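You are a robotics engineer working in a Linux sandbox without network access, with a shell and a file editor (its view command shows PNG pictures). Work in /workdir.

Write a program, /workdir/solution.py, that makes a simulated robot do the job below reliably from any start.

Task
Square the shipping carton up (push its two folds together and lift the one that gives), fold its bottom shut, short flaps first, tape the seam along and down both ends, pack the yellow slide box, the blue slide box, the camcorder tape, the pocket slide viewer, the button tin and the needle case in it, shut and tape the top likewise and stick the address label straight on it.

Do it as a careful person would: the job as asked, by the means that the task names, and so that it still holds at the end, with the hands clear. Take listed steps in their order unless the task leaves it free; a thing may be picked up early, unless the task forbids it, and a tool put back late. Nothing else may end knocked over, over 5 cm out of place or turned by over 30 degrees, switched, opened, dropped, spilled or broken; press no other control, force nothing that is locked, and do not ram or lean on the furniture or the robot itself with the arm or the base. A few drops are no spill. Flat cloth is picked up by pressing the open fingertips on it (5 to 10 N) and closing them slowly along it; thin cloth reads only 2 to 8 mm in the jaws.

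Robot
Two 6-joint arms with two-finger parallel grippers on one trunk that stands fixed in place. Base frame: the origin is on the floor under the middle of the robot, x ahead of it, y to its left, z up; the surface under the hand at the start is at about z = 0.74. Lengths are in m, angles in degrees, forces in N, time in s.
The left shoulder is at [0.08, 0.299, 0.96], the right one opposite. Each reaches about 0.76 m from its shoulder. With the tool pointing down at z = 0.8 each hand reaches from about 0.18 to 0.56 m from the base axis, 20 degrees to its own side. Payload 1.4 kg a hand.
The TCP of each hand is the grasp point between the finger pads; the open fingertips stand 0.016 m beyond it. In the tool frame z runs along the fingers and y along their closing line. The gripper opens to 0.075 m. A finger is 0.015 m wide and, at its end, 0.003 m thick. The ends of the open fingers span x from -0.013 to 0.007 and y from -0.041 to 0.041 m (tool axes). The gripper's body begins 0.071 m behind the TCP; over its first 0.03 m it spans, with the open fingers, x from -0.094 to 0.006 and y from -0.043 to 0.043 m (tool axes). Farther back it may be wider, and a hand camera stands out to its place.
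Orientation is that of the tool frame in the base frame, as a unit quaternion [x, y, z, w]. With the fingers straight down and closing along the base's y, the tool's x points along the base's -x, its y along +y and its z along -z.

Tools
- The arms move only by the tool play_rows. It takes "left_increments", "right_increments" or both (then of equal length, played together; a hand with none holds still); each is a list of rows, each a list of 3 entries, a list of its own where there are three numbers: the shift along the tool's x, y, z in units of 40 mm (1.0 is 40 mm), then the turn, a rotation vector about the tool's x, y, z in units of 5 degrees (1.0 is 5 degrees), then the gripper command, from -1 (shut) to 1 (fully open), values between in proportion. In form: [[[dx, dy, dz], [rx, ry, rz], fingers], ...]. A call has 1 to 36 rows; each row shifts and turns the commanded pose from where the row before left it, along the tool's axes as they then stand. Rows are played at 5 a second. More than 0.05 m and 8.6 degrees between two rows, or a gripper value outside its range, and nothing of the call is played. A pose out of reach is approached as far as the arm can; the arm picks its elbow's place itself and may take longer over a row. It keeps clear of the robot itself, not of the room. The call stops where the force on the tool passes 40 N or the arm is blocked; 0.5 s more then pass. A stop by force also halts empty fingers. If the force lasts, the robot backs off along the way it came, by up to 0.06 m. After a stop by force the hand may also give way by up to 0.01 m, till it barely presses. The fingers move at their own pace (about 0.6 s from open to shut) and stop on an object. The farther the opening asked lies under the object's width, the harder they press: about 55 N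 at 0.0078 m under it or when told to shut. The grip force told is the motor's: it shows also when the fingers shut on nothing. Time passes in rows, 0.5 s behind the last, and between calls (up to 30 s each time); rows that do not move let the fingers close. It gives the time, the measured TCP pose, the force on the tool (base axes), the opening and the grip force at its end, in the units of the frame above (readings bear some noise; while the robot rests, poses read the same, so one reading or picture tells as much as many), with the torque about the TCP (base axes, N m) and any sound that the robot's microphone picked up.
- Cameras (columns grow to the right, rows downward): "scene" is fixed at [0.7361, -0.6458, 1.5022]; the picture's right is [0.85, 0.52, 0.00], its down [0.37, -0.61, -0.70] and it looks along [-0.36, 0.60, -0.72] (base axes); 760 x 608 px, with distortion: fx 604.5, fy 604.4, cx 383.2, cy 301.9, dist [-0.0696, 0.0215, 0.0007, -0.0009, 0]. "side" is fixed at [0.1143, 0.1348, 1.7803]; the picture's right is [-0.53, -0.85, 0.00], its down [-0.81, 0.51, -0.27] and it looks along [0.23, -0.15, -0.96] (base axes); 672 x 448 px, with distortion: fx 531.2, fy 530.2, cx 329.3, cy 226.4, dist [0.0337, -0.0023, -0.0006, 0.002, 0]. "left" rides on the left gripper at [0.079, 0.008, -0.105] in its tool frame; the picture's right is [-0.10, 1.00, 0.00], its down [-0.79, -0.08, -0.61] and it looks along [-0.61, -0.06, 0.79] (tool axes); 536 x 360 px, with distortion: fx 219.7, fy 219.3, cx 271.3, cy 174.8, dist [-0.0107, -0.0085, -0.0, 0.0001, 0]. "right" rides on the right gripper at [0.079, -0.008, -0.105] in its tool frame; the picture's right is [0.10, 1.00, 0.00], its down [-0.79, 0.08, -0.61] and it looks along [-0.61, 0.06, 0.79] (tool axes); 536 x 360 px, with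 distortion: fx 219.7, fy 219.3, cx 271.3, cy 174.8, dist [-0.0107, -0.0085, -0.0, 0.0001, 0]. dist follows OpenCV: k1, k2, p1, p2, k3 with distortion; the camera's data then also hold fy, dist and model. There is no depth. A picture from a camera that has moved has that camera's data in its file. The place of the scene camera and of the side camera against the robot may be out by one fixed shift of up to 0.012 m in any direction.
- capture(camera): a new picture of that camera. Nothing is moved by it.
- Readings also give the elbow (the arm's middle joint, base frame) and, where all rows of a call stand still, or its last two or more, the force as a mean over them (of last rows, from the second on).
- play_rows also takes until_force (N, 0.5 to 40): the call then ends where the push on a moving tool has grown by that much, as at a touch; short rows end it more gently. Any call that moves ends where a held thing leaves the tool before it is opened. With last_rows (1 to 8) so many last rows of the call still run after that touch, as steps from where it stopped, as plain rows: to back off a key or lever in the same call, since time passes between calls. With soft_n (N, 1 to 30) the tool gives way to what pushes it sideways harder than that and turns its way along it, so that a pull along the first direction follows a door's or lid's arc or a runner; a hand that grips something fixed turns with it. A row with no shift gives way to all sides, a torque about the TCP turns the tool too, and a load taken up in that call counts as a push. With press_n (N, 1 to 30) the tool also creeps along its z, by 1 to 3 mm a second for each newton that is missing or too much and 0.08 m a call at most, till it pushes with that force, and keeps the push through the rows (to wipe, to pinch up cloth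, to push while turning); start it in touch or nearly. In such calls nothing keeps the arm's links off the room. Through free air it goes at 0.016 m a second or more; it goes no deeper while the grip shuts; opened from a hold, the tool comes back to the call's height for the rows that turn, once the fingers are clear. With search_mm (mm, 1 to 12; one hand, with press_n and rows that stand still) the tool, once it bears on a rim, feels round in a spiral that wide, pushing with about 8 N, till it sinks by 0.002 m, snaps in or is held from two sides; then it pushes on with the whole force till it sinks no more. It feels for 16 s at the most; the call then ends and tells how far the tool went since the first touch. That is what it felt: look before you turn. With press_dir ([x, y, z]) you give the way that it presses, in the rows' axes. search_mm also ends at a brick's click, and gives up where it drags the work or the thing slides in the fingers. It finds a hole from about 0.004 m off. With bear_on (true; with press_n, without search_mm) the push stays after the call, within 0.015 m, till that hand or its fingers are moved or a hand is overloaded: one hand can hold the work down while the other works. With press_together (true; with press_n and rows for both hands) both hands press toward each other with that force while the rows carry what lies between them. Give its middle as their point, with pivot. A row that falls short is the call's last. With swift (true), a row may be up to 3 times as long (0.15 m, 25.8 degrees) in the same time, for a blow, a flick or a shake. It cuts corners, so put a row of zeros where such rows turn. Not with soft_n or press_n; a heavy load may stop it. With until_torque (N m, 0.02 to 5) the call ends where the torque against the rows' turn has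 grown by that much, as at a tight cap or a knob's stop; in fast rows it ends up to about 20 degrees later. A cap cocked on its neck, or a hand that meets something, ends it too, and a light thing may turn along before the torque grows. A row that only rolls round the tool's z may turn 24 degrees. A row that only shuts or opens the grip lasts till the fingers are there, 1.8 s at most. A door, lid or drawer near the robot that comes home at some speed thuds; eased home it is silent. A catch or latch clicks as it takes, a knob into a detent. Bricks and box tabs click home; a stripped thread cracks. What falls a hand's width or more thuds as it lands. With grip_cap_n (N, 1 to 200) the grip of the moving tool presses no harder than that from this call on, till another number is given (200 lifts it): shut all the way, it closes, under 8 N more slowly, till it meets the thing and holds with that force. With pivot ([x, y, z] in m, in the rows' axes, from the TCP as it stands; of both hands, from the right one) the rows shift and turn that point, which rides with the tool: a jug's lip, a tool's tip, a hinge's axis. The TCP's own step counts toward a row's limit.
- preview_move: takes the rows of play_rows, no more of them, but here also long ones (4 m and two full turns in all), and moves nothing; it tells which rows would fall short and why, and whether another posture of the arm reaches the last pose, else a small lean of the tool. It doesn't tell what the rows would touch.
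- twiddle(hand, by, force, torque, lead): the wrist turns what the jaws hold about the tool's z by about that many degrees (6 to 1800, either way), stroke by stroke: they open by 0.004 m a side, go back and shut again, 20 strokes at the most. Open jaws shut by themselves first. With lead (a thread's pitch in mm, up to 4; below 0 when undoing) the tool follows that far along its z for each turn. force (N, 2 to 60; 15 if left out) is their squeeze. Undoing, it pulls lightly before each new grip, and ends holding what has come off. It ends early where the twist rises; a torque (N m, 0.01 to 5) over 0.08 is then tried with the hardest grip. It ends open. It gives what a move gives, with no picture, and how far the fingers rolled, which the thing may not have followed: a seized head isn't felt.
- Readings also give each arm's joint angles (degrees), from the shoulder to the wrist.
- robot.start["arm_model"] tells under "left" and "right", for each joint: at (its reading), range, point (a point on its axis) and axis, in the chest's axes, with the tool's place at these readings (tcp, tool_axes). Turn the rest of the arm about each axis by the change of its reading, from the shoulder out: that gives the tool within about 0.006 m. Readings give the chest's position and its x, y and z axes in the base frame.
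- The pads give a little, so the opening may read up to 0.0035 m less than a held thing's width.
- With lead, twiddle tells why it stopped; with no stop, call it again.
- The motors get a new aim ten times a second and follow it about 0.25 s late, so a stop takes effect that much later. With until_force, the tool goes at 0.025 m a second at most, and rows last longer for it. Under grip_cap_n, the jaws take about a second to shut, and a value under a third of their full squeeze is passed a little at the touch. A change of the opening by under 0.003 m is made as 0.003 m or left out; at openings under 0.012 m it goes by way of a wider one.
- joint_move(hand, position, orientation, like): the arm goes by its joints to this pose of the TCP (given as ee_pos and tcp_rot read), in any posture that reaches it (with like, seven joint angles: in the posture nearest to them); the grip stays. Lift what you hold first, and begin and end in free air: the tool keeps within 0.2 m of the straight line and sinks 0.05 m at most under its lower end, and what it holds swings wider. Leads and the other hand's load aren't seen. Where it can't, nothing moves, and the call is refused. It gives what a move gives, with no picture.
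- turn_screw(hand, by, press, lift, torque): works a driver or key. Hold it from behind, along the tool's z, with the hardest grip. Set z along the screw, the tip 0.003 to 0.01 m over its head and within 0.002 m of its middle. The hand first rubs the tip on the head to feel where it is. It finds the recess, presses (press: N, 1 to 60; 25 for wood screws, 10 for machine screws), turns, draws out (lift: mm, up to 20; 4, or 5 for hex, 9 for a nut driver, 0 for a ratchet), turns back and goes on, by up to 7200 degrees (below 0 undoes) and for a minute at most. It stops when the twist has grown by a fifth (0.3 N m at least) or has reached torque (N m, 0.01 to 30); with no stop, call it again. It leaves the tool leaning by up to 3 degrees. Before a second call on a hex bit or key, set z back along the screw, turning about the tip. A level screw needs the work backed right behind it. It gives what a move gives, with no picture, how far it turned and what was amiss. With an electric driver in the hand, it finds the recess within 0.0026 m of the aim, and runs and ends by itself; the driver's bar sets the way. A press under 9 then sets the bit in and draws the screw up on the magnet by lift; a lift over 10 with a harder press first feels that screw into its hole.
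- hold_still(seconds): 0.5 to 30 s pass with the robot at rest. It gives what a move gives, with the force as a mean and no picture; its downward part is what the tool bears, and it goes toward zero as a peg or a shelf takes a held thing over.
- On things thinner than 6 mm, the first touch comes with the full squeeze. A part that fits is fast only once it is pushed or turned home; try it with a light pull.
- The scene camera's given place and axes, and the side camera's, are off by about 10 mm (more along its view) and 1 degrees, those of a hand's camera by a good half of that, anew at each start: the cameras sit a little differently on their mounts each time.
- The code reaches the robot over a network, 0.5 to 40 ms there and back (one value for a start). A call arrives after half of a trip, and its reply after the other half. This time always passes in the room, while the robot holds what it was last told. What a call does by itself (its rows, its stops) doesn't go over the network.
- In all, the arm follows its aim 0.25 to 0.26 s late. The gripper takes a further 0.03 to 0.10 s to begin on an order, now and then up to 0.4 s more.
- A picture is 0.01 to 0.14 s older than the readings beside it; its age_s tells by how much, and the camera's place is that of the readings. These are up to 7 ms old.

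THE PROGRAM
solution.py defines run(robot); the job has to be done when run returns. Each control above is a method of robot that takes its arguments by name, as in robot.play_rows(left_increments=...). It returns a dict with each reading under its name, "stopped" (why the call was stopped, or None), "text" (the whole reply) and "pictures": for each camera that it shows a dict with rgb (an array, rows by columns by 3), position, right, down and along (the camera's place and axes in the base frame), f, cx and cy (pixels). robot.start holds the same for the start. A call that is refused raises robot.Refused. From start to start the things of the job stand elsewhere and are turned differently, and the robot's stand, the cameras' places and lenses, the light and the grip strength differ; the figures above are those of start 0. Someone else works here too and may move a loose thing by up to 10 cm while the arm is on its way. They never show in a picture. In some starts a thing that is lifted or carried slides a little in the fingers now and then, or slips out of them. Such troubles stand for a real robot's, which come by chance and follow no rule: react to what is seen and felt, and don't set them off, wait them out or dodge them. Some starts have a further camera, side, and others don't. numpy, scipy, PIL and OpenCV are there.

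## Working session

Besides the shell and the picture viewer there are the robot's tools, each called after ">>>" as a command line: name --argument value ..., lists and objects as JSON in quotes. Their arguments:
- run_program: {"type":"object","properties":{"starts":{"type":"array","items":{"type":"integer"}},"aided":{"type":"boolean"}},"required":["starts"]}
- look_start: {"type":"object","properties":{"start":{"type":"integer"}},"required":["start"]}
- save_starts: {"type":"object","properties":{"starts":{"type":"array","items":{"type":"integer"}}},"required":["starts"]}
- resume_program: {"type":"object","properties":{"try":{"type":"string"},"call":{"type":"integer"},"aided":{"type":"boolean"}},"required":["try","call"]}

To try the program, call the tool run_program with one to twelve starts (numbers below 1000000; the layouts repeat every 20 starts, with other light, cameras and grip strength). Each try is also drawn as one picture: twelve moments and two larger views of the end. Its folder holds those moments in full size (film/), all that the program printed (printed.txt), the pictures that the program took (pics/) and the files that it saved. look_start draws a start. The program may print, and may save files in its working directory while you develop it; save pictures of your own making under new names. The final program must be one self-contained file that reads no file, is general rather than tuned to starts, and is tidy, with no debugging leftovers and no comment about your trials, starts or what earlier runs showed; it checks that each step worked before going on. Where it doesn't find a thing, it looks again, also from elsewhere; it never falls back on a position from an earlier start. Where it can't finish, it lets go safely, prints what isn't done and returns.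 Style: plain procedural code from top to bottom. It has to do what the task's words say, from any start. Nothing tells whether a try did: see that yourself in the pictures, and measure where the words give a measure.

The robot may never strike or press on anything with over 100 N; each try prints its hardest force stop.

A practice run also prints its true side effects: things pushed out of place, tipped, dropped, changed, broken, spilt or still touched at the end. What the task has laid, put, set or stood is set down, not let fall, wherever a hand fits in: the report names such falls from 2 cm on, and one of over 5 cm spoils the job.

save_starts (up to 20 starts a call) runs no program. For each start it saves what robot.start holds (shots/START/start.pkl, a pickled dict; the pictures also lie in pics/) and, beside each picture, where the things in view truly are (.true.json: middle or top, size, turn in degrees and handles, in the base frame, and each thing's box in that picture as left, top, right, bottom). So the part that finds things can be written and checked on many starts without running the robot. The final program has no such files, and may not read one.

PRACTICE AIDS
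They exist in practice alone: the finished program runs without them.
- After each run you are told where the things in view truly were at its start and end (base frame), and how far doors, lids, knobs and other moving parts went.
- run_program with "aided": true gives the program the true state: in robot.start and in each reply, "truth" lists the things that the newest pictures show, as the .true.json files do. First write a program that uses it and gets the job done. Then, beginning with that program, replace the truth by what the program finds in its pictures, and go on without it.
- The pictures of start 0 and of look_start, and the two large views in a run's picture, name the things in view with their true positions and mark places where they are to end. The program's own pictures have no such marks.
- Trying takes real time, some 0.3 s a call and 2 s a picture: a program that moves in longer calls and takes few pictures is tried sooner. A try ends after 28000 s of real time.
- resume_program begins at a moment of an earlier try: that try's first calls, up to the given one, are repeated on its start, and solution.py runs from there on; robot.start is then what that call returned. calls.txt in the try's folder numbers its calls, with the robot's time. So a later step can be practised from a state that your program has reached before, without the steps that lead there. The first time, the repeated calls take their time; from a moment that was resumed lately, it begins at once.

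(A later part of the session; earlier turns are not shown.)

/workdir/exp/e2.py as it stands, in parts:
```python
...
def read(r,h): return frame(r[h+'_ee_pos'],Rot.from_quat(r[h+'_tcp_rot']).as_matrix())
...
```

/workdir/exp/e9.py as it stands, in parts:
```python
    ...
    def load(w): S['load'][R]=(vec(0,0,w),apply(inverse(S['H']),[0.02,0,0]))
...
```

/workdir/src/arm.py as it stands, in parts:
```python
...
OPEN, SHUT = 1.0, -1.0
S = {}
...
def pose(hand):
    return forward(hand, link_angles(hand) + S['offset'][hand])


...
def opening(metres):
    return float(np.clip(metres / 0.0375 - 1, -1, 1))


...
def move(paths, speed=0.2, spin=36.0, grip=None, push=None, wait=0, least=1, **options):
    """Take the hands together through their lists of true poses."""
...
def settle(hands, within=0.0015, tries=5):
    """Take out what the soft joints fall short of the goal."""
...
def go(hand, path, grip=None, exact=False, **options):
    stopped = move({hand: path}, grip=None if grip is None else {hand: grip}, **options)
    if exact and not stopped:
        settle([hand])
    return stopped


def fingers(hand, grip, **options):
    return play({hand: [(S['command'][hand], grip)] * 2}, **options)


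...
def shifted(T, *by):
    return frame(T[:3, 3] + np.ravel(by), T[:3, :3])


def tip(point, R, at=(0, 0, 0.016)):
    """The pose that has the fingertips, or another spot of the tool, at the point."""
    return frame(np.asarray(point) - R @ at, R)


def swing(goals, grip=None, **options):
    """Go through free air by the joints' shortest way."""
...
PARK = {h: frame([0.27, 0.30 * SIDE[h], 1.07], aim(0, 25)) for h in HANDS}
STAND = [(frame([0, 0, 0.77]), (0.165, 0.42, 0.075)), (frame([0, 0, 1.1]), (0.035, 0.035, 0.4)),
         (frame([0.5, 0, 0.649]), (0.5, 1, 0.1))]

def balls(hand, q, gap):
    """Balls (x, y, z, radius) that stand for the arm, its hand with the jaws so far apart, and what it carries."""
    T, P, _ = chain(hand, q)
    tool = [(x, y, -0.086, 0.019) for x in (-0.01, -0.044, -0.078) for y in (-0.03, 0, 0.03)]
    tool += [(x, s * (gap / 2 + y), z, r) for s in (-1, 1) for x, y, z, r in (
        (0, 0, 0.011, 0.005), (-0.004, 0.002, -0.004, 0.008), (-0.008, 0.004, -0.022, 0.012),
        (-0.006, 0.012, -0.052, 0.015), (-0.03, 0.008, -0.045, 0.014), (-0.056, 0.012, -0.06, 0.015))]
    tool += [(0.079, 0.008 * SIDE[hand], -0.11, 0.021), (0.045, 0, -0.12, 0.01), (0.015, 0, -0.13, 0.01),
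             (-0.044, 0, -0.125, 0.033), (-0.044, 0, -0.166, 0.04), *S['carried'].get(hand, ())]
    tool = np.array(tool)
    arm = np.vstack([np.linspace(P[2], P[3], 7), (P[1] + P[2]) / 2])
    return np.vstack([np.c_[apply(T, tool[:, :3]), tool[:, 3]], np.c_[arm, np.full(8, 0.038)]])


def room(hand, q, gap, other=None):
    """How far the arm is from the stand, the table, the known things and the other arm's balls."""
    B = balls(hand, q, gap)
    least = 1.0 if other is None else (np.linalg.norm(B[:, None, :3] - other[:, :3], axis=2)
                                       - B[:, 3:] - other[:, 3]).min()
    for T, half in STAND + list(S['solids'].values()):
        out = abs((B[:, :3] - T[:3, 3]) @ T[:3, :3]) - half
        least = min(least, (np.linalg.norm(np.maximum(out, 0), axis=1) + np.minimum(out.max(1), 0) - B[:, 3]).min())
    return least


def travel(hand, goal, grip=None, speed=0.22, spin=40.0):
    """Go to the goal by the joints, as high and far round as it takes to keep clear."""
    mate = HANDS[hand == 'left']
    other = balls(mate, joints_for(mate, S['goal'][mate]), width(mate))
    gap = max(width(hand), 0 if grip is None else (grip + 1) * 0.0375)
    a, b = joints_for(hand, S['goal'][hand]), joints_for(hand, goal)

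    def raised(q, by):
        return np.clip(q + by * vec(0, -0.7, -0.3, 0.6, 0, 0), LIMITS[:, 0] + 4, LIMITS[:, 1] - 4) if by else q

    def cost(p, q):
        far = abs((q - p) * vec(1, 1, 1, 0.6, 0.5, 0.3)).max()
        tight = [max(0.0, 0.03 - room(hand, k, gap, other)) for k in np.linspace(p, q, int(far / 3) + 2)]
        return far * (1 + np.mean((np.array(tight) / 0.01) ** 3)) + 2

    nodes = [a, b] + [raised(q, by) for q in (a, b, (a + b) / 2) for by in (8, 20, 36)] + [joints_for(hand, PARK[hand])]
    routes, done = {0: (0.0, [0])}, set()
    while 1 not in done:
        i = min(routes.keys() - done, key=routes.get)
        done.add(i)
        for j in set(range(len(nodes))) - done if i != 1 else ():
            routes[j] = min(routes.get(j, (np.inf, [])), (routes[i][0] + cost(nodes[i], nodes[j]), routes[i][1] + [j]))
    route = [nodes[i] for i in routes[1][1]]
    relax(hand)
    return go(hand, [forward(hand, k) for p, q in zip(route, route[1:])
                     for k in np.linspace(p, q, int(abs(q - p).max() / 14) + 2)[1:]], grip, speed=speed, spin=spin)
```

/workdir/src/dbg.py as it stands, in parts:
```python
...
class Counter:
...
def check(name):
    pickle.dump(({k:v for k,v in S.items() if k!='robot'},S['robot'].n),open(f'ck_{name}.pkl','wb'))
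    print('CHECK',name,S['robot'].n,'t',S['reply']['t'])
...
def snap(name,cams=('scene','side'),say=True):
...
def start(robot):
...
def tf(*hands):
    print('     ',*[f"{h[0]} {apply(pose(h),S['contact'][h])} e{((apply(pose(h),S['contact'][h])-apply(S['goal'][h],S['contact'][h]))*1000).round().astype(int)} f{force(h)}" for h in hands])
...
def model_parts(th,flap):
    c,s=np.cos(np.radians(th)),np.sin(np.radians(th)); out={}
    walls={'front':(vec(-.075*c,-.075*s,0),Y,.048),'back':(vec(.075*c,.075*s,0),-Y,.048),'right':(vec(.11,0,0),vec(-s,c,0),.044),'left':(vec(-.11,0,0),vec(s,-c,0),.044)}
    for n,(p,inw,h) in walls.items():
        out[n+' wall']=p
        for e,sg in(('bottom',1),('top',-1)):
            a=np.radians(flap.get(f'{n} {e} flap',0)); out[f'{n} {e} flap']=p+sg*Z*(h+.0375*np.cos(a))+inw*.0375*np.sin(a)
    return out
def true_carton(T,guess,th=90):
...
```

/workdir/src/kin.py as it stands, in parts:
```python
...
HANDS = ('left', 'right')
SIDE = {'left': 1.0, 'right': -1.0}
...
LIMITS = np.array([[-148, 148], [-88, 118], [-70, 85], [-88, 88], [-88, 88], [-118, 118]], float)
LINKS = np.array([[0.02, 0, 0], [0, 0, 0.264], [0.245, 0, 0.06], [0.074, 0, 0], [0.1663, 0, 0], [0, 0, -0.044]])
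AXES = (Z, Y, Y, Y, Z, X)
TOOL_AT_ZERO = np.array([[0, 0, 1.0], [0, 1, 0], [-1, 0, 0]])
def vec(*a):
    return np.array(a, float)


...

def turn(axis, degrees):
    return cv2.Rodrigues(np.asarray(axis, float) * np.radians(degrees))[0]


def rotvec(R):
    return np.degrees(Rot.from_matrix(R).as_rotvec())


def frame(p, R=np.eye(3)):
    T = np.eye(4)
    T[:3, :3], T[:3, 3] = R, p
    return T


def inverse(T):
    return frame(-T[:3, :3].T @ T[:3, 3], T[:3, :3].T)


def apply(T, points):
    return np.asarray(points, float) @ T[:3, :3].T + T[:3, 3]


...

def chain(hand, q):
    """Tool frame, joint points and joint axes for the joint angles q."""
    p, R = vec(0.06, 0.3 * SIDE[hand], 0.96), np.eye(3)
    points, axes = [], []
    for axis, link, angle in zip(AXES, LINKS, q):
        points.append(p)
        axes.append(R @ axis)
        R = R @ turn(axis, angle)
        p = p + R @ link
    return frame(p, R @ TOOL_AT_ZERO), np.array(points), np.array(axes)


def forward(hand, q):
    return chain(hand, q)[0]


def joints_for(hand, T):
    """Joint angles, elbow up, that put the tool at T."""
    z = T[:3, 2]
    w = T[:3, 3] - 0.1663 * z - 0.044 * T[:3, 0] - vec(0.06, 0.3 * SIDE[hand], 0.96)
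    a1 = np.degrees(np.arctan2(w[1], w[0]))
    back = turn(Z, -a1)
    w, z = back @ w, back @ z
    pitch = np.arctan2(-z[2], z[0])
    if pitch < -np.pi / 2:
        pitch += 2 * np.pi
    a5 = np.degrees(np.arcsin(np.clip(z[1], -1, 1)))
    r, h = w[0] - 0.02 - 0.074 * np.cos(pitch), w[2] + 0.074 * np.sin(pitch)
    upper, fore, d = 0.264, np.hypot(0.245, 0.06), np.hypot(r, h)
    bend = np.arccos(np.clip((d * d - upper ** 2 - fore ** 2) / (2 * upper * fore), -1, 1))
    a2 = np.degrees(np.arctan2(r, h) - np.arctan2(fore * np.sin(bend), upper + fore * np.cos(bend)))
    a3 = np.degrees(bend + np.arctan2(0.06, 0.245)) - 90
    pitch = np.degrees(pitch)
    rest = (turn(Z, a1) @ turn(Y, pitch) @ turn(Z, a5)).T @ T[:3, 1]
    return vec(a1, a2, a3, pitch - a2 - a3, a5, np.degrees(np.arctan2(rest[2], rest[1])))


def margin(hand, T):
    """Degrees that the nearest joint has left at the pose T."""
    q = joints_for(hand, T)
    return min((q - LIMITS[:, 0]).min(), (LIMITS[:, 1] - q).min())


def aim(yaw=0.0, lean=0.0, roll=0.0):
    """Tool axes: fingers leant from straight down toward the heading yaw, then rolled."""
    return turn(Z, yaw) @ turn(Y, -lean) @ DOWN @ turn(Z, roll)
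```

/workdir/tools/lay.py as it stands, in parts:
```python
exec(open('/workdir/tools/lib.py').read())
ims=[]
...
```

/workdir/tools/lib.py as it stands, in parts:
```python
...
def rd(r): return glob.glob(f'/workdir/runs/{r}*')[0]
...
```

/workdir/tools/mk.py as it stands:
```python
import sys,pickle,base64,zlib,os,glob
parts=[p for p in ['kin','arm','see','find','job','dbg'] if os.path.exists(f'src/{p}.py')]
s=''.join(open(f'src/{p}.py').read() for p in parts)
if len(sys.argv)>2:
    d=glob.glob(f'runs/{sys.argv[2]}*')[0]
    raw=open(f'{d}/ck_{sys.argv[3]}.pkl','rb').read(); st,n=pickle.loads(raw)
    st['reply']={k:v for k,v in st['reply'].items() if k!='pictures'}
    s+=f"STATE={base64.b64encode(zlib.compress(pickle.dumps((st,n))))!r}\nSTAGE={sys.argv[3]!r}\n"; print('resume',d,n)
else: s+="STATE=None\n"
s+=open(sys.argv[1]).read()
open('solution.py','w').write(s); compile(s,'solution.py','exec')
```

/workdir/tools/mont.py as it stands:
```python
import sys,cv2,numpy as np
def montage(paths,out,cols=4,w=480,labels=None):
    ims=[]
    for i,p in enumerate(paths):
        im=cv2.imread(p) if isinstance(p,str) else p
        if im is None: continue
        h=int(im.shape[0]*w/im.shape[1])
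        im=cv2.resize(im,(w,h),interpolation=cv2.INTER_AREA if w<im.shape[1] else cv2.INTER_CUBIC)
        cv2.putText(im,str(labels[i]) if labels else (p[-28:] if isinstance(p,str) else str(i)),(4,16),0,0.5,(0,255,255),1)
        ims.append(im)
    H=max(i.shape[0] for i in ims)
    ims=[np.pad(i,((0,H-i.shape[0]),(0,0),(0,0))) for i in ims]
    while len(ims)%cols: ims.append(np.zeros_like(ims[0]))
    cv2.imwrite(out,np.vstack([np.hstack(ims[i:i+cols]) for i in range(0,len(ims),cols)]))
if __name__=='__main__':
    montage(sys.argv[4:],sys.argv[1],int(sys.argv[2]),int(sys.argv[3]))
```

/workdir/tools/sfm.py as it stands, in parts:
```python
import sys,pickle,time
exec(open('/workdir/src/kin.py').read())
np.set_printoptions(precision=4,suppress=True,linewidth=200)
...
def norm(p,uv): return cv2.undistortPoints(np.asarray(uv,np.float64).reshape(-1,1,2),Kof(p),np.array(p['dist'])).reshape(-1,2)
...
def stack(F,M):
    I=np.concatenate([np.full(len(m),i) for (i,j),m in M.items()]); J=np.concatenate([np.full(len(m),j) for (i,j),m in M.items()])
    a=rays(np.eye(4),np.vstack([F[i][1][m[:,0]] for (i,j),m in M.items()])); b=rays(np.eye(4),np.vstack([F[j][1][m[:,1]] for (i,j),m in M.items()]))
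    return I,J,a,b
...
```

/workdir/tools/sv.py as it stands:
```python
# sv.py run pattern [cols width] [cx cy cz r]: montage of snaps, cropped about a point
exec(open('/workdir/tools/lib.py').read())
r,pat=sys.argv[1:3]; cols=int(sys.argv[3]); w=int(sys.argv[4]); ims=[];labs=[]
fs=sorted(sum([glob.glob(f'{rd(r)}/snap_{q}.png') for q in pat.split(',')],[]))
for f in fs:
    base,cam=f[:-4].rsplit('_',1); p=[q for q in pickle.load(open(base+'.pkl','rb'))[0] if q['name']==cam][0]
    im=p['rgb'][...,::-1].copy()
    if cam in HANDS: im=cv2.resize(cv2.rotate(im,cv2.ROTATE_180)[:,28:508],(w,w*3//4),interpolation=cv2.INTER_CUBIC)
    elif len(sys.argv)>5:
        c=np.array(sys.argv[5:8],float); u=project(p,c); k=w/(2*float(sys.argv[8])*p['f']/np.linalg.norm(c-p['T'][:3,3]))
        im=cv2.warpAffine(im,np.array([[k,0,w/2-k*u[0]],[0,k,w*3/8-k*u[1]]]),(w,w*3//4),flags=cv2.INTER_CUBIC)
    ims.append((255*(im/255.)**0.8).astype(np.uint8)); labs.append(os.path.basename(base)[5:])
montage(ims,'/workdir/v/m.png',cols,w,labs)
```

```bash
cd /workdir
cat > exp/e17.py <<'E'
def run(robot):
    st=start(robot); L='left'; R='right'
    H=frame([0.01,0.075,0.105],aim(0,45,0)); F=frame([0.39,-0.04,0.872],turn(Z,-55))
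    if st=='tube':
        C,th=S['C']; top=apply(C,model_parts(th,{})['back wall']); C=frame(top-0.075*C[:3,1],C[:3,:3])
        E=apply(C,[0,-0.077,-0.123]); ax=-C[:3,0]
        def tipped(a): return frame(E,turn(ax,a))@frame(-E)@C
        T=C@H; T=frame(T[:3,3],turn(ax,26)@T[:3,:3])
        S['solids']={'top':(C@frame([0,0.075,0]),(0.11,0.002,0.123)),'l':(C@frame([-0.12,0,0]),(0.012,0.075,0.12))}
        travel(L,shifted(T,-0.04,0.025,0),grip=opening(0.07))
        go(L,[T],speed=0.05)
        go(L,tipped(26)@H,grip=opening(0.014),speed=0.08); fingers(L,SHUT); snap('grip',['left','scene'])
        go(L,[shifted(tipped(60),-0.09,0,0.01)@H,shifted(F,0,0,0.02)@H],speed=0.1,spin=30); settle([L])
        go(L,F@H,speed=0.03); S['C']=true_carton(snap('held',['left','scene','side']),F)
        check('held')
    C,th=S['C']; C=C@frame([0.075*np.cos(np.radians(th)),0.075*np.sin(np.radians(th))-0.075,0]); print(inverse(C)@pose(L))
    S['solids']={'carton':(C,(0.11,0.075,0.125))}
    def flap(t,a): return C@frame([0.11,0.075,0.044],turn(Z,t-90))@frame([0,-0.075,0],turn(Y,-a))
    G=frame([0,-0.01,0.055],aim(90,20))
    print([int(margin(R,flap(t,a)@G)) for t,a in((th,0),(90,0),(90,30))])
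    travel(R,shifted(flap(th,0)@G,0,0,0.05),grip=opening(0.06)); go(R,flap(th,0)@G,speed=0.06); fingers(R,SHUT); snap('grip',['right','scene'])
    go(R,flap(91,0)@G,speed=0.04,spin=15); snap('sq',['side']); tf(*HANDS)
    for a in (10,20,35):
        go(R,flap(91,a)@G,speed=0.04,spin=15); snap('f%d'%a,['side']); tf(*HANDS)
    check('f35')
    def P(a,l=0,r=0.05): return tip(apply(flap(90,a),[0.002,0,r]),C[:3,:3]@turn(Y,-l)@aim(90,12),[0,-0.015,0.016])
    go(R,P(45,10,0.055),grip=opening(0.03),speed=0.05); snap('p45',['side']); tf(*HANDS)
    for top in (60,90):
        go(R,[P(a,0,0.058) for a in np.linspace(45,top,3)],speed=0.05); snap('p%d'%top,['side']); tf(*HANDS)
        go(R,[P(a,0,0.058) for a in np.linspace(top,top-50,3)],speed=0.05); snap('r%d'%top,['side']); tf(*HANDS)
    go(R,shifted(S['goal'][R],C[:3,0]*0.01+Z*0.04))
    def Q(a,r=0.055): return tip(apply(flap(90,a),[0.004,-0.01,r]),C[:3,:3]@aim(165,30))
    swing({R:shifted(Q(20),0,0,0.03)},grip={R:SHUT}); go(R,Q(20)); snap('q',['side'])
    for top in (100,125,150):
        go(R,[Q(a) for a in np.linspace(40,top,5)],speed=0.06); snap('p%d'%top,['side']); tf(R)
        go(R,[Q(a) for a in np.linspace(top,20,5)],speed=0.06); snap('r%d'%top)
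    check('one')
E
python3 tools/mk.py exp/e17.py 031 tube
```

```text
resume runs/031_start14 112
```

>>> resume_program --try "031_start14" --call 112 --aided true

```text
start 14: the program ran to its end; ended at 187 s after 59 calls; force stops 0; side effects: keep carton back bottom is still touched; picture: runs/033_start14/film.png
truly, at the start (base frame, m): shipping carton middle [0.313, 0.042, 0.751], turned -90.0 degrees; yellow slide box middle [0.533, 0.291, 0.762], turned 116.0 degrees; shipping carton inside top [0.271, 0.042, 0.827], turned -90.0 degrees; blue slide box middle [0.485, 0.381, 0.764], turned 169.0 degrees; camcorder tape middle [0.336, 0.228, 0.758], turned 0.0 degrees; pocket slide viewer middle [0.231, 0.227, 0.766], turned -90.0 degrees; button tin middle [0.268, 0.307, 0.762], turned -74.0 degrees; needle case middle [0.345, 0.374, 0.759], turned 103.0 degrees; address label middle [0.421, -0.457, 0.824], turned -90.0 degrees; shipping carton back bottom flap middle [0.227, -0.108, 0.76], turned to 0.0 degrees (shut 90.0, open 0.0); shipping carton back wall middle [0.314, -0.107, 0.76], turned to 178.0 degrees (shut 90.0, open 0.0); shipping carton front bottom flap middle [0.226, 0.042, 0.751], turned to 0.0 degrees (shut 90.0, open 0.0); packing board middle [0.343, -0.062, 0.744], turned -90.0 degrees; shipping carton left bottom flap middle [0.23, 0.077, 0.757], turned to 0.0 degrees (shut 90.0, open 0.0); shipping carton left wall middle [0.312, 0.078, 0.757], turned to 2.0 degrees (shut 90.0, open 0.0); shipping carton right bottom flap middle [0.232, -0.143, 0.753], turned to -0.0 degrees (shut 90.0, open 0.0)
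truly, at the end (base frame, m): shipping carton middle [0.299, 0.023, 0.873], turned -54.0 degrees; yellow slide box middle [0.533, 0.29, 0.762], turned 116.0 degrees; blue slide box middle [0.485, 0.381, 0.764], turned 169.0 degrees; camcorder tape middle [0.336, 0.228, 0.758], turned 0.0 degrees; pocket slide viewer middle [0.231, 0.227, 0.766], turned -90.0 degrees; button tin middle [0.268, 0.307, 0.762], turned -74.0 degrees; needle case middle [0.345, 0.374, 0.759], turned 103.0 degrees; address label middle [0.421, -0.457, 0.824], turned -90.0 degrees; shipping carton back bottom flap middle [0.451, 0.005, 0.959], turned to -1.2 degrees (shut 90.0, open 0.0); shipping carton right bottom flap middle [0.439, -0.074, 0.955], turned to 4.6 degrees (shut 90.0, open 0.0); shipping carton back wall middle [0.451, 0.005, 0.873], turned to 133.6 degrees (shut 90.0, open 0.0); shipping carton right wall middle [0.439, -0.077, 0.873], turned to 46.4 degrees (shut 90.0, open 0.0); shipping carton front bottom flap middle [0.299, 0.023, 0.959], turned to 0.8 degrees (shut 90.0, open 0.0); shipping carton left bottom flap middle [0.311, 0.105, 0.955], turned to 0.0 degrees (shut 90.0, open 0.0); shipping carton back top flap middle [0.45, 0.005, 0.787], turned to 0.6 degrees (shut 90.0, open 0.0); shipping carton right top flap middle [0.439, -0.077, 0.791], turned to 0.7 degrees (shut 90.0, open 0.0)
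truly, parts that move: shipping carton back bottom flap turns from 90 (shut) to 0 (open) degrees: 0 at the start, -2.1 to 0.2 on the way, -1.2 at the end; shipping carton back wall turns from 90 (shut) to 0 (open) degrees: 178 at the start, 45 to 178 on the way, 133.6 at the end; shipping carton front bottom flap turns from 90 (shut) to 0 (open) degrees: 0 at the start, 0 to 0.8 on the way, 0.8 at the end; shipping carton left bottom flap turns from 90 (shut) to 0 (open) degrees: 0 at the start, 0 to 0 on the way, 0 at the end; shipping carton left wall turns from 90 (shut) to 0 (open) degrees: 2 at the start, 2 to 135 on the way, 89.4 at the end; shipping carton right bottom flap turns from 90 (shut) to 0 (open) degrees: -0 at the start, -0.5 to 23.2 on the way, 4.6 at the end; shipping carton front top flap turns from 90 (shut) to 0 (open) degrees: -0.2 at the start, -0.2 to 0 on the way, 0 at the end; shipping carton left top flap turns from 90 (shut) to 0 (open) degrees: 1.1 at the start, 0.8 to 5.3 on the way, 1.4 at the end
9
      l [ 0.464 -0.017  0.969] e[ 1 -2  4] f[ 1.8 -1.3 -2.6] r [ 0.436 -0.131  0.941] e[ -3   0 -16] f[-1.6 -0.8  6.3]
5 f20 [0.318, -0.084, 0.873] -56.0 90 rbf=19 bbf=0 rw=89 bw=90 fbf=0 lbf=0 rtf=0 lw=89
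      l [ 0.464 -0.017  0.969] e[ 1 -2  4] f[ 1.8 -1.3 -2.7] r [ 0.434 -0.127  0.941] e[ -2  -2 -15] f[-2.2  0.2  5.8]
  TXT 140 right hand out of reach, approached as far as the arm can: row 3 (row 3: the arm would meet the other arm; short by 0.005 m and 3.0 degrees)
6 f35 [0.318, -0.085, 0.874] -57.0 90 rbf=23 bbf=0 rw=89 bw=90 fbf=0 lbf=0 rtf=0 lw=89
      l [ 0.464 -0.018  0.97 ] e[ 0 -3  5] f[ 2.  -1.2 -3. ] r [ 0.432 -0.127  0.942] e[0 0 0] f[-0.2  0.1  0.5]
CHECK f35 142 t 155.1
7 p45 [0.307, -0.047, 0.873] -55.0 90 bbf=0 rbf=10 rw=74 bw=106 fbf=0 lbf=0 rtf=0
      l [ 0.47  -0.012  0.97 ] e[6 3 4] f[ 2.2 -2.1 -3.8] r [ 0.41  -0.106  0.95 ] e[ -7 -16  -5] f[ 0.   2.  -0.1]
8 p60 [0.308, -0.044, 0.873] -54.0 90 bbf=0 rbf=10 rw=73 bw=107 fbf=0 lbf=0 rtf=0
      l [ 0.471 -0.009  0.969] e[7 5 4] f[ 1.8 -2.3 -3.7] r [ 0.408 -0.099  0.948] e[ -2 -19   0] f[ 0.5  3.2 -1.1]
9 r60 [0.308, -0.044, 0.873] -54.0 90 bbf=0 rbf=5 bw=107 rw=72 fbf=0 lbf=0 btf=0
      l [ 0.471 -0.009  0.97 ] e[8 5 4] f[ 1.6 -2.2 -3.4] r [ 0.43  -0.112  0.976] e[-3  2  1] f[ 0.3  0.1 -1. ]
10 p90 [0.307, -0.036, 0.873] -54.0 90 rbf=7 bbf=0 rw=70 bw=109 fbf=0 rtf=0 lbf=0
      l [ 0.472 -0.008  0.97 ] e[8 6 4] f[ 1.8 -2.5 -3.9] r [ 0.421 -0.093  0.93 ] e[ 16 -20  11] f[-1.   2.8 -2.1]
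11 r90 [0.306, -0.033, 0.873] -54.0 90 bbf=0 rbf=7 bw=111 rw=68 fbf=0 lbf=0 rtf=0
      l [ 0.472 -0.008  0.969] e[8 6 4] f[ 1.8 -2.4 -3.9] r [ 0.406 -0.098  0.96 ] e[-12  -6  -3] f[ 0.9  0.8 -0.1]
12 q [0.307, -0.037, 0.874] -54.0 90 bbf=0 rbf=6 bw=110 rw=69 fbf=0 lbf=0 btf=0
13 p100 [0.298, -0.006, 0.873] -54.0 90 bbf=-1 rbf=6 rw=57 bw=122 rtf=0 fbf=0 lbf=0 btf=0
      r [ 0.414 -0.101  0.928] e[ 7 -7 16] f[-0.2  3.3 -7.6]
14 r100 [0.298, -0.006, 0.873] -54.0 90 bbf=-1 rbf=6 bw=122 rw=57 fbf=0 lbf=0 btf=0
15 p125 [0.299, -0.001, 0.873] -54.0 90 bbf=-1 rbf=6 rw=56 bw=123 rtf=0 fbf=0 lbf=0 btf=0
      r [ 0.413 -0.093  0.928] e[ 2  7 39] f[  2.5   3.4 -15.3]
16 r125 [0.298, -0.002, 0.873] -54.0 90 bbf=-1 rbf=6 bw=124 rw=56 fbf=0 lbf=0 btf=0 rtf=0
17 p150 [0.299, 0.014, 0.873] -54.0 90 bbf=-1 rw=49 rbf=5 bw=130 rtf=0 fbf=0 btf=1
      r [ 0.422 -0.109  0.89 ] e[ 2  5 18] f[ 1.   1.4 -8.8]
18 r150 [0.299, 0.023, 0.873] -54.0 90 bbf=-1 rbf=4 bw=133 rw=46 fbf=0 lbf=0 btf=0 rtf=0
CHECK one 171 t 186.9
```

```bash
cd /workdir && head -14 runs/033*/printed.txt; python3 tools/sv.py 033 '02*,06*,07*,13*,18*side' 3 480 0.4 -0.05 0.95 0.2
```

```text
  STOP 113 stopped in row 22 (left hand): the arm was blocked (arm near the robot's body); the commanded pose is now the measured one
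0 grip [0.375, -0.014, 0.802] -89.0 25 bbf=-1 rbf=0 bw=106 rw=73 fbf=0 lbf=0
1 held [0.299, -0.039, 0.873] -56.0 90 bbf=0 rbf=0 bw=109 rw=70 fbf=0 lbf=0
    carton [ 0.374 -0.019  0.873] x [ 0.564 -0.826  0.002] z [0.    0.003 1.   ] head -55.7 th 70 res 0.0020
CHECK held 128 t 142.6
[[-0.693 -0.012  0.721  0.012]
 [-0.011  1.     0.006  0.081]
 [-0.721 -0.004 -0.693  0.107]
 [ 0.     0.     0.     1.   ]]
[29, 29, 37]
2 grip [0.299, -0.037, 0.873] -56.0 90 rbf=0 bbf=0 rw=69 bw=110 fbf=0 rtf=0 lbf=0
3 sq [0.319, -0.084, 0.873] -56.0 90 rbf=0 bbf=0 rw=89 bw=90 fbf=0 lbf=0 rtf=0 lw=89
      l [ 0.464 -0.016  0.969] e[ 1 -2  4] f[ 1.8 -1.3 -2.6] r [ 0.439 -0.133  0.942] e[ -4   3 -16] f[-1.7 -1.3  5.7]
4 f10 [0.319, -0.084, 0.873] -56.0 90 rbf=8 bbf=0 rw=89 bw=90 fbf=0 lbf=0 rtf=0 lw=89
```

View /workdir/v/m.png

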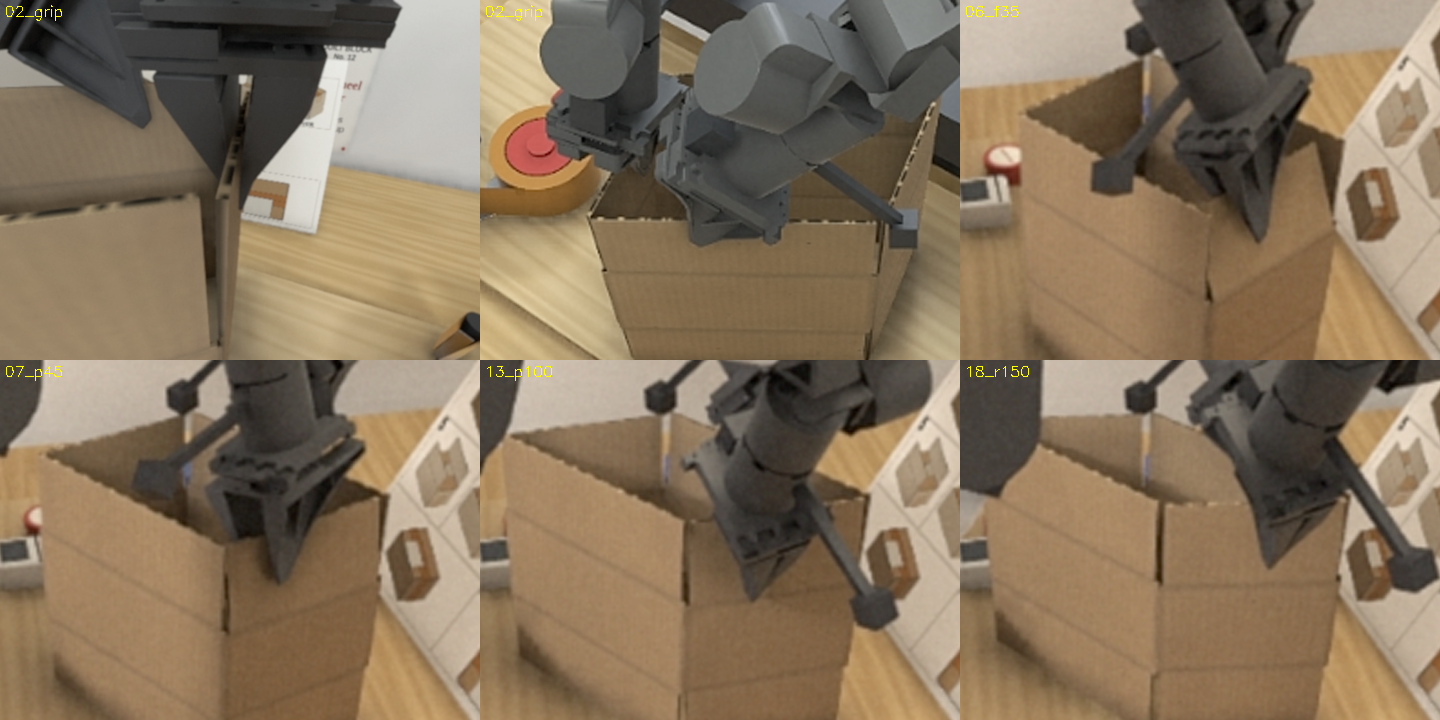

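```bash
cd /workdir
cat > exp/e18.py <<'E'
def run(robot):
    start(robot); rng=np.random.default_rng(1); out=[]
    move(PARK)
    def rows(h,T):
        a,b=joints_for(h,S['command'][h]),joints_for(h,T); P=[forward(h,q) for q in np.linspace(a,b,3)]; r=[]
        for A,B in zip(P,P[1:]):
            s=inverse(A)@B; r.append([(s[:3,3]/0.04).tolist(),(rotvec(s[:3,:3])/5).tolist(),1.0])
        return r
    def rand(h,lo,hi):
        while True:
            T=frame(rng.uniform(lo,hi),aim(rng.uniform(-180,180),rng.uniform(0,80),rng.uniform(-180,180)))
            if margin(h,T)>10: return T
    t0=time.time()
    while len(out)<700:
        if len(out)%3==2:
            h=HANDS[rng.integers(2)]; T=rand(h,[0.15,-0.2,0.8],[0.3,0.2,1.05]); r=room(h,joints_for(h,T),0.075); P={h:T}
            if not -0.012<r<0.04: continue
        else:
            P={h:rand(h,[0.28,-0.1+0.05*SIDE[h],0.9],[0.48,0.1+0.05*SIDE[h],1.0]) for h in HANDS}
            r=room('left',joints_for('left',P['left']),0.075,balls('right',joints_for('right',P['right']),0.075))
            if not -0.012<r<0.045 or min(room(h,joints_for(h,P[h]),0.075) for h in HANDS)<0.05: continue
        try: txt=robot.preview_move(**{h+'_increments':rows(h,T) for h,T in P.items()})['text']
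        except robot.Refused as e: txt='REFUSED '+str(e)
        out.append((P,r,txt))
    pickle.dump(out,open('guard.pkl','wb'))
    for o in out[:6]: print(o[1],o[2][:300])
E
python3 tools/mk.py exp/e18.py
```

```text
(no output)
```

>>> run_program --starts '[14]' --aided true

```text
start 14: the program ran to its end; ended at 14 s after 701 calls; force stops 0; side effects: none; picture: runs/034_start14/film.png
truly, at the start (base frame, m): shipping carton middle [0.313, 0.042, 0.751], turned -90.0 degrees; yellow slide box middle [0.533, 0.291, 0.762], turned 116.0 degrees; shipping carton inside top [0.271, 0.042, 0.827], turned -90.0 degrees; blue slide box middle [0.485, 0.381, 0.764], turned 169.0 degrees; camcorder tape middle [0.336, 0.228, 0.758], turned 0.0 degrees; pocket slide viewer middle [0.231, 0.227, 0.766], turned -90.0 degrees; button tin middle [0.268, 0.307, 0.762], turned -74.0 degrees; needle case middle [0.345, 0.374, 0.759], turned 103.0 degrees; address label middle [0.421, -0.457, 0.824], turned -90.0 degrees; shipping carton back bottom flap middle [0.227, -0.108, 0.76], turned to 0.0 degrees (shut 90.0, open 0.0); shipping carton back wall middle [0.314, -0.107, 0.76], turned to 178.0 degrees (shut 90.0, open 0.0); shipping carton front bottom flap middle [0.226, 0.042, 0.751], turned to 0.0 degrees (shut 90.0, open 0.0); packing board middle [0.343, -0.062, 0.744], turned -90.0 degrees; shipping carton left bottom flap middle [0.23, 0.077, 0.757], turned to 0.0 degrees (shut 90.0, open 0.0); shipping carton left wall middle [0.312, 0.078, 0.757], turned to 2.0 degrees (shut 90.0, open 0.0); shipping carton right bottom flap middle [0.232, -0.143, 0.753], turned to -0.0 degrees (shut 90.0, open 0.0)
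truly, at the end (base frame, m): shipping carton middle [0.313, 0.042, 0.751], turned -90.0 degrees; yellow slide box middle [0.533, 0.291, 0.762], turned 116.0 degrees; shipping carton inside top [0.271, 0.042, 0.827], turned -90.0 degrees; blue slide box middle [0.485, 0.381, 0.764], turned 169.0 degrees; camcorder tape middle [0.336, 0.228, 0.758], turned 0.0 degrees; pocket slide viewer middle [0.231, 0.227, 0.766], turned -90.0 degrees; button tin middle [0.268, 0.307, 0.762], turned -74.0 degrees; needle case middle [0.345, 0.374, 0.759], turned 103.0 degrees; address label middle [0.421, -0.457, 0.824], turned -90.0 degrees; red tape gun middle [0.354, -0.315, 0.778], turned 5.0 degrees; shipping carton right bottom flap middle [0.232, -0.143, 0.753], turned to -0.0 degrees (shut 90.0, open 0.0); shipping carton right wall middle [0.314, -0.143, 0.753], turned to 2.0 degrees (shut 90.0, open 0.0); shipping carton back bottom flap middle [0.227, -0.108, 0.76], turned to 0.0 degrees (shut 90.0, open 0.0); shipping carton back wall middle [0.314, -0.107, 0.76], turned to 178.0 degrees (shut 90.0, open 0.0); label feeder middle [0.447, -0.457, 0.786], turned -90.0 degrees; shipping carton right top flap middle [0.396, -0.142, 0.753], turned to -0.0 degrees (shut 90.0, open 0.0)
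truly, parts that move: shipping carton back bottom flap turns from 90 (shut) to 0 (open) degrees: 0 at the start, 0 to 0 on the way, 0 at the end; shipping carton back wall turns from 90 (shut) to 0 (open) degrees: 178 at the start, 178 to 178 on the way, 178 at the end; shipping carton front bottom flap turns from 90 (shut) to 0 (open) degrees: 0 at the start, 0 to 0 on the way, 0 at the end; shipping carton left bottom flap turns from 90 (shut) to 0 (open) degrees: 0 at the start, 0 to 0 on the way, 0 at the end; shipping carton left wall turns from 90 (shut) to 0 (open) degrees: 2 at the start, 2 to 2 on the way, 2 at the end; shipping carton right bottom flap turns from 90 (shut) to 0 (open) degrees: -0 at the start, -0 to -0 on the way, -0 at the end; shipping carton right wall turns from 90 (shut) to 0 (open) degrees: 2 at the start, 2 to 2 on the way, 2 at the end; shipping carton right top flap turns from 90 (shut) to 0 (open) degrees: -0 at the start, -0 to -0 on the way, -0 at the end
0.010680826161337684 every row is in reach
0.027595469490259934 every row is in reach
0.03172768960172063 every row is in reach
0.027955540556092746 left hand would fall short: row 2 (row 2: the arm would meet the other arm; short by 0.003 m and 1.0 degrees; another posture of the arm reaches the last pose)
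0.03898438598308154 every row is in reach
0.03522117643014475 every row is in reach
```

```bash
cd /workdir && cat > tools/guard.py <<'E'
exec(open('/workdir/tools/lib.py').read())
import re,collections
S.update(solids={},carried={})
D=pickle.load(open(rd('034')+'/guard.pkl','rb'))
print(collections.Counter((len(P),re.sub(r'[\d.]+','',t)[:90].replace('left','').replace('right','')) for P,r,t in D).most_common(12))
names=['body']*9+['tip','f2','f3','fb','fb','fb']*2+['cam','stalk','stalk','w1','w2']+['fore']*6+['J4','up']
tab=collections.defaultdict(list)
for P,r,t in D:
    if 'row 1' in t or 'rows 1' in t: continue
    hit='would meet' in t
    if len(P)==2:
        A,B=(balls(h,joints_for(h,P[h]),0.075) for h in HANDS); d=np.linalg.norm(A[:,None,:3]-B[:,:3],axis=2)-A[:,3:]-B[:,3]
        i,j=np.unravel_index(d.argmin(),d.shape); k='-'.join(sorted([names[i],names[j]]))
    else:
        (h,T),=P.items(); B=balls(h,joints_for(h,T),0.075); d=[]
        for F,half in STAND:
            o=abs(B[:,:3]-F[:3,3])-half; d.append(np.linalg.norm(np.maximum(o,0),axis=1)+np.minimum(o.max(1),0)-B[:,3])
        i,j=np.unravel_index(np.argmin(d),(3,len(B))); k=['plate','col','table'][i]+':'+names[j]
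    tab[k].append((round(r*1000),hit))
for k,v in sorted(tab.items()):
    if len(v)>3: print(k,len(v),'hit',sorted(r for r,h in v if h)[-4:],'free',sorted(r for r,h in v if not h)[:4])
E
python3 tools/guard.py
```

```text
[((2, 'every row is in reach'), 369), ((1, 'every row is in reach'), 169), ((2, ' hand would fall short: row  (row : the arm would meet the other arm; short by  m and '), 83), ((1, " hand would fall short: row  (row : the arm would meet the robot's body; short by  m a"), 35), ((1, " hand would fall short: row  (row : the arm would meet the robot's body; short by  m "), 28), ((2, ' hand would fall short: row  (row : the arm would meet the other arm; short by  m and'), 15), ((1, ' hand would fall short: row  (row : the arm would meet the other arm; short by  m and'), 1)]
body-body 33 hit [9, 21, 26, 34] free [-12, -11, -11, -7]
body-cam 33 hit [-8, -5, 17, 39] free [-10, -9, -9, -8]
body-f2 8 hit [12] free [-10, -2, -2, -2]
body-f3 9 hit [-10, -4] free [-8, 13, 16, 19]
body-fb 61 hit [14, 18, 19, 28] free [-11, -10, -8, -8]
body-tip 21 hit [-3, -2, 13, 28] free [-9, -6, -5, -3]
body-w2 19 hit [9, 13, 21, 30] free [3, 18, 19, 25]
cam-cam 7 hit [] free [0, 1, 11, 16]
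cam-f3 4 hit [] free [-4, -2, 8, 11]
cam-fb 44 hit [-6, -1, 11, 15] free [-10, -10, -10, -9]
cam-tip 7 hit [] free [8, 10, 17, 22]
cam-w2 11 hit [-5, -4, 44] free [7, 7, 20, 24]
col:body 4 hit [] free [0, 22, 30, 30]
col:cam 11 hit [] free [-2, 1, 2, 7]
col:fore 23 hit [] free [-8, -5, -5, -3]
col:w2 14 hit [] free [-7, -2, 0, 3]
f2-f3 5 hit [-5] free [-9, -7, 11, 23]
f2-fb 18 hit [] free [-12, -9, -5, -3]
f2-tip 8 hit [] free [18, 18, 20, 20]
f3-fb 12 hit [-12] free [-12, -10, -7, -5]
f3-tip 15 hit [] free [-7, -5, -4, 0]
fb-fb 55 hit [3, 4, 18, 19] free [-12, -10, -7, -5]
fb-stalk 5 hit [-10] free [-8, 21, 37, 38]
fb-tip 38 hit [10, 11, 19, 32] free [-8, -5, -2, -2]
fb-w2 8 hit [-10, -10, -7, -7] free [2, 28, 38, 42]
plate:body 6 hit [-11, -10, -5, 8] free [29]
plate:cam 22 hit [-7, -3, -3, 0] free [5, 7, 8, 13]
plate:f2 10 hit [2, 4, 6, 28] free [15, 25, 36]
plate:f3 10 hit [-11, 14] free [11, 16, 16, 21]
plate:fb 30 hit [4, 7, 13, 18] free [12, 13, 17, 18]
plate:tip 86 hit [13, 14, 15, 16] free [3, 4, 4, 5]
table:tip 13 hit [] free [21, 28, 34, 35]
tip-tip 12 hit [] free [6, 12, 15, 18]
```

```bash
cd /workdir && cat > tools/guard2.py <<'E'
exec(open('/workdir/tools/lib.py').read())
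S.update(solids={},carried={})
D=[d for d in pickle.load(open(rd('034')+'/guard.pkl','rb')) if len(d[0])==2 and 'row 1' not in d[2]]
y=np.array(['would meet' in d[2] for d in D])
def frames(h,T):
    q=joints_for(h,T); _,P,_=chain(h,q); R3=turn(Z,q[0])@turn(Y,q[1]+q[2]); R4=R3@turn(Y,q[3]); R5=R4@turn(Z,q[4])
    return [T,frame(P[4],R5),frame(P[3],R4),frame(P[2],R3)]
Fr=np.array([[frames(h,d[0][h]) for h in HANDS] for d in D])
B=np.array([[balls(h,joints_for(h,d[0][h]),0.075) for h in HANDS] for d in D])
def dist(A,B): return (np.linalg.norm(A[:,:,None,:3]-B[:,None,:,:3],axis=3)-A[:,:,None,3]-B[:,None,:,3]).min((1,2))
def loss(d): 
    z=(0.0-d)/0.004; return np.minimum(np.logaddexp(0,np.where(y,-z,z)),4).sum()
d0=dist(B[:,0],B[:,1]); print(loss(d0)); rng=np.random.default_rng(0)
box=[([-.13,-.09,-.2],[.1,.09,.02]),([-.07,-.07,-.1],[.1,.07,.08]),([-.05,-.07,-.08],[.12,.07,.08]),([0,-.06,-.05],[.28,.06,.1])]
def mk(k,p):
    ps=[p[:3],p[:3]*[1,-1,1]]
    return np.concatenate([np.stack([Fr[:,:,k,:3,:3]@a+Fr[:,:,k,:3,3] for a in ps],2),np.full((len(D),2,2,1),p[3])],3)
def ev(k,p):
    N=mk(k,p); return np.minimum.reduce([d0,dist(N[:,0],B[:,1]),dist(B[:,0],N[:,1]),dist(N[:,0],N[:,1])])
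for it in range(4):
    c=[]
    for _ in range(2500):
        k=rng.integers(4); p=np.r_[rng.uniform(*box[k]),rng.uniform(.01,.04)]; c.append((loss(ev(k,p)),k,p))
    c.sort(key=lambda a:a[0]); best=[]
    for l,k,p in c[:4]:
        for _ in range(200):
            q=p+rng.normal(0,.004,4); m=loss(ev(k,q))
            if m<l and .008<q[3]<.045: l,p=m,q
        best.append((l,k,p))
    l,k,p=min(best,key=lambda a:a[0]); d0=ev(k,p); B=np.concatenate([B,mk(k,p)],2); print(round(l,1),k,p,np.sort(d0[y])[-8:])
E
python3 tools/guard2.py
```

```text
298.972627807202
229.4 1 [0.006 0.015 0.077 0.021] [0.009 0.01  0.011 0.011 0.013 0.013 0.015 0.017]
221.1 3 [ 0.276 -0.006  0.027  0.042] [0.004 0.008 0.009 0.011 0.011 0.013 0.015 0.017]
217.1 3 [ 0.242 -0.015 -0.049  0.021] [0.004 0.004 0.008 0.009 0.011 0.013 0.015 0.017]
215.6 2 [0.021 0.004 0.067 0.015] [0.004 0.004 0.008 0.009 0.011 0.013 0.015 0.017]
```

```bash
cd /workdir && cp src/kin.py /tmp/kin_old.py && python3 - <<'E'
s=open('src/kin.py').read()
a=s.index("def turn("); b=s.index("def rotvec")
s=s[:a]+'''def turn(axis, degrees):
    """Rotation by the axis' length times the degrees, of which there may be many."""
    if np.ndim(degrees) == 0:
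        return cv2.Rodrigues(np.asarray(axis, float) * np.radians(degrees))[0]
    return Rot.from_rotvec(np.outer(degrees, axis), degrees=True).as_matrix().reshape(*np.shape(degrees), 3, 3)


'''+s[b:]
a=s.index("def frame("); b=s.index("def inverse")
s=s[:a]+'''def frame(p, R=np.eye(3)):
    T = np.zeros(np.broadcast_shapes(np.shape(p)[:-1], R.shape[:-2]) + (4, 4))
    T[..., :3, :3], T[..., :3, 3], T[..., 3, 3] = R, p, 1
    return T


'''+s[b:]
a=s.index("def chain("); b=s.index("def aim(")
s=s[:a]+'''def chain(hand, q):
    """Tool frame, joint points and joint axes for the joint angles q."""
    R = turn(Z, 0 * q[..., 0])
    p = R @ vec(0.06, 0.3 * SIDE[hand], 0.96)
    points, axes = [], []
    for k, (axis, link) in enumerate(zip(AXES, LINKS)):
        points.append(p)
        axes.append(R @ axis)
        R = R @ turn(axis, q[..., k])
        p = p + R @ link
    return frame(p, R @ TOOL_AT_ZERO), np.stack(points, -2), np.stack(axes, -2)


def forward(hand, q):
    return chain(hand, q)[0]


def angle_of(y, x):
    return np.degrees(np.arctan2(y, x))


def joints_for(hand, T):
    """Joint angles, elbow up, that put the tool at T."""
    T = np.asarray(T)
    w = T[..., :3, :] @ vec(-0.044, 0, -0.1663, 1) - vec(0.06, 0.3 * SIDE[hand], 0.96)
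    a1 = angle_of(w[..., 1], w[..., 0])
    z = (turn(Z, -a1) @ T[..., :3, :3])[..., 2]
    pitch = (angle_of(-z[..., 2], z[..., 0]) + 90) % 360 - 90
    a5 = np.degrees(np.arcsin(np.clip(z[..., 1], -1, 1)))
    r = np.hypot(w[..., 0], w[..., 1]) - 0.02 - 0.074 * np.cos(np.radians(pitch))
    h = w[..., 2] + 0.074 * np.sin(np.radians(pitch))
    upper, fore = 0.264, np.hypot(0.245, 0.06)
    fold = (r * r + h * h - upper ** 2 - fore ** 2) / (2 * upper * fore)
    bend = np.arccos(np.clip(fold, -1, 1))
    a2 = angle_of(r, h) - angle_of(fore * np.sin(bend), upper + fore * np.cos(bend))
    a3 = np.degrees(bend) - angle_of(0.245, 0.06)
    rest = np.swapaxes(turn(Z, a1) @ turn(Y, pitch) @ turn(Z, a5), -1, -2) @ T[..., :3, :3]
    return np.stack([a1, a2, a3, pitch - a2 - a3, a5, angle_of(rest[..., 2, 1], rest[..., 1, 1])], -1)


def margin(hand, T):
    """Degrees that the nearest joint has left at the pose T."""
    q = joints_for(hand, T)
    return np.minimum(q - LIMITS[:, 0], LIMITS[:, 1] - q).min(-1)


'''+s[b:]
open('src/kin.py','w').write(s)
s=open('src/arm.py').read()
a=s.index("def balls("); b=s.index("def travel(")
s=s[:a]+'''def balls(hand, q, gap):
    """Middles and radii of balls that stand for the arm, its hand with the jaws so far apart, and its load."""
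    T, P, A = chain(hand, q)
    tool = [(x, s * (gap / 2 + y), z, r) for x, y, z, r in (
        (0, 0, 0.011, 0.005), (-0.004, 0.002, -0.004, 0.008), (-0.008, 0.004, -0.022, 0.012),
        (-0.006, 0.012, -0.052, 0.015), (-0.03, 0.008, -0.045, 0.014), (-0.056, 0.012, -0.06, 0.015)) for s in (-1, 1)]
    tool += [(x, y, -0.086, 0.019) for x in (-0.01, -0.044, -0.078) for y in (-0.03, 0, 0.03)]
    tool += [(0.079, 0.008 * SIDE[hand], -0.11, 0.021), (0.045, 0, -0.12, 0.01), (0.015, 0, -0.13, 0.01),
             (-0.044, 0, -0.125, 0.033), *S['carried'].get(hand, ())]
    tool = np.array(tool)
    elbow, wrist, middle, up = P[..., 2, :], P[..., 3, :], P[..., 4, :], A[..., 4, :]
    arm = np.stack([*np.linspace(elbow, wrist, 7), (P[..., 1, :] + elbow) / 2, middle, middle + 0.06 * up,
                    (wrist + middle) / 2 + 0.035 * up], -2)
    tips = tool[:, :3] @ np.swapaxes(T[..., :3, :3], -1, -2) + T[..., None, :3, 3]
    return np.concatenate([tips, arm], -2), np.r_[tool[:, 3], np.full(11, 0.038)]


def apart(first, second):
    (a, ra), (b, rb) = first, second
    squares = (a * a).sum(-1)[..., None] + (b * b).sum(-1)[..., None, :] - 2 * a @ np.swapaxes(b, -1, -2)
    return (np.sqrt(abs(squares)) - ra[:, None] - rb).min((-1, -2))


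def room(spheres, solids, skip=0):
    """How far the balls, but for the first few, are from the boxes (frame, half sizes)."""
    least = np.ones(spheres[0].shape[:-2])
    for T, half in solids:
        out = abs((spheres[0] - T[:3, 3]) @ T[:3, :3]) - half
        gaps = np.linalg.norm(np.maximum(out, 0), axis=-1) + np.minimum(out.max(-1), 0) - spheres[1]
        least = np.minimum(least, gaps[..., skip:].min(-1))
    return least


'''+s[b:]
s=s.replace('''        tight = [max(0.0, 0.03 - room(hand, k, gap, other)) for k in np.linspace(p, q, int(far / 3) + 2)]
        return far * (1 + np.mean((np.array(tight) / 0.01) ** 3)) + 2''','''        swept = balls(hand, np.linspace(p, q, int(far / 2) + 2), gap)
        free = np.minimum(apart(swept, other), room(swept, STAND + list(S['solids'].values())))
        return far * (1 + np.mean((np.maximum(0.03 - free, 0) / 0.01) ** 3)) + 2''')
open('src/arm.py','w').write(s)
E
python3 - <<'E'
import time
old={}; exec(open('/tmp/kin_old.py').read(),old)
exec(open('/workdir/tools/lib.py').read())
S.update(carried={},solids={})
rng=np.random.default_rng(0); q=rng.uniform(-50,50,(200,6))+[0,30,0,0,0,0]
T=forward('left',q); print(abs(T-[old['forward']('left',k) for k in q]).max(), abs(joints_for('left',T)-q).max(), abs(joints_for('left',T[0])-q[0]).max())
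t=time.time(); B=balls('left',q,0.07); print(room(B,STAND).shape,apart(B,balls('right',q[0],0)).shape,apart(B,balls('right',q,0)).shape,time.time()-t)
t=time.time(); [joints_for('left',forward('left',k)) for k in q]; print((time.time()-t)/200, aim(np.zeros((3,2)),10,np.zeros(2)).shape)
E
```

```text
6.661338147750939e-16 180.0000000000001 9.237055564881302e-14
(200,) (200,) (200,) 0.02884221076965332
0.0003258204460144043 (3, 2, 3, 3)
```

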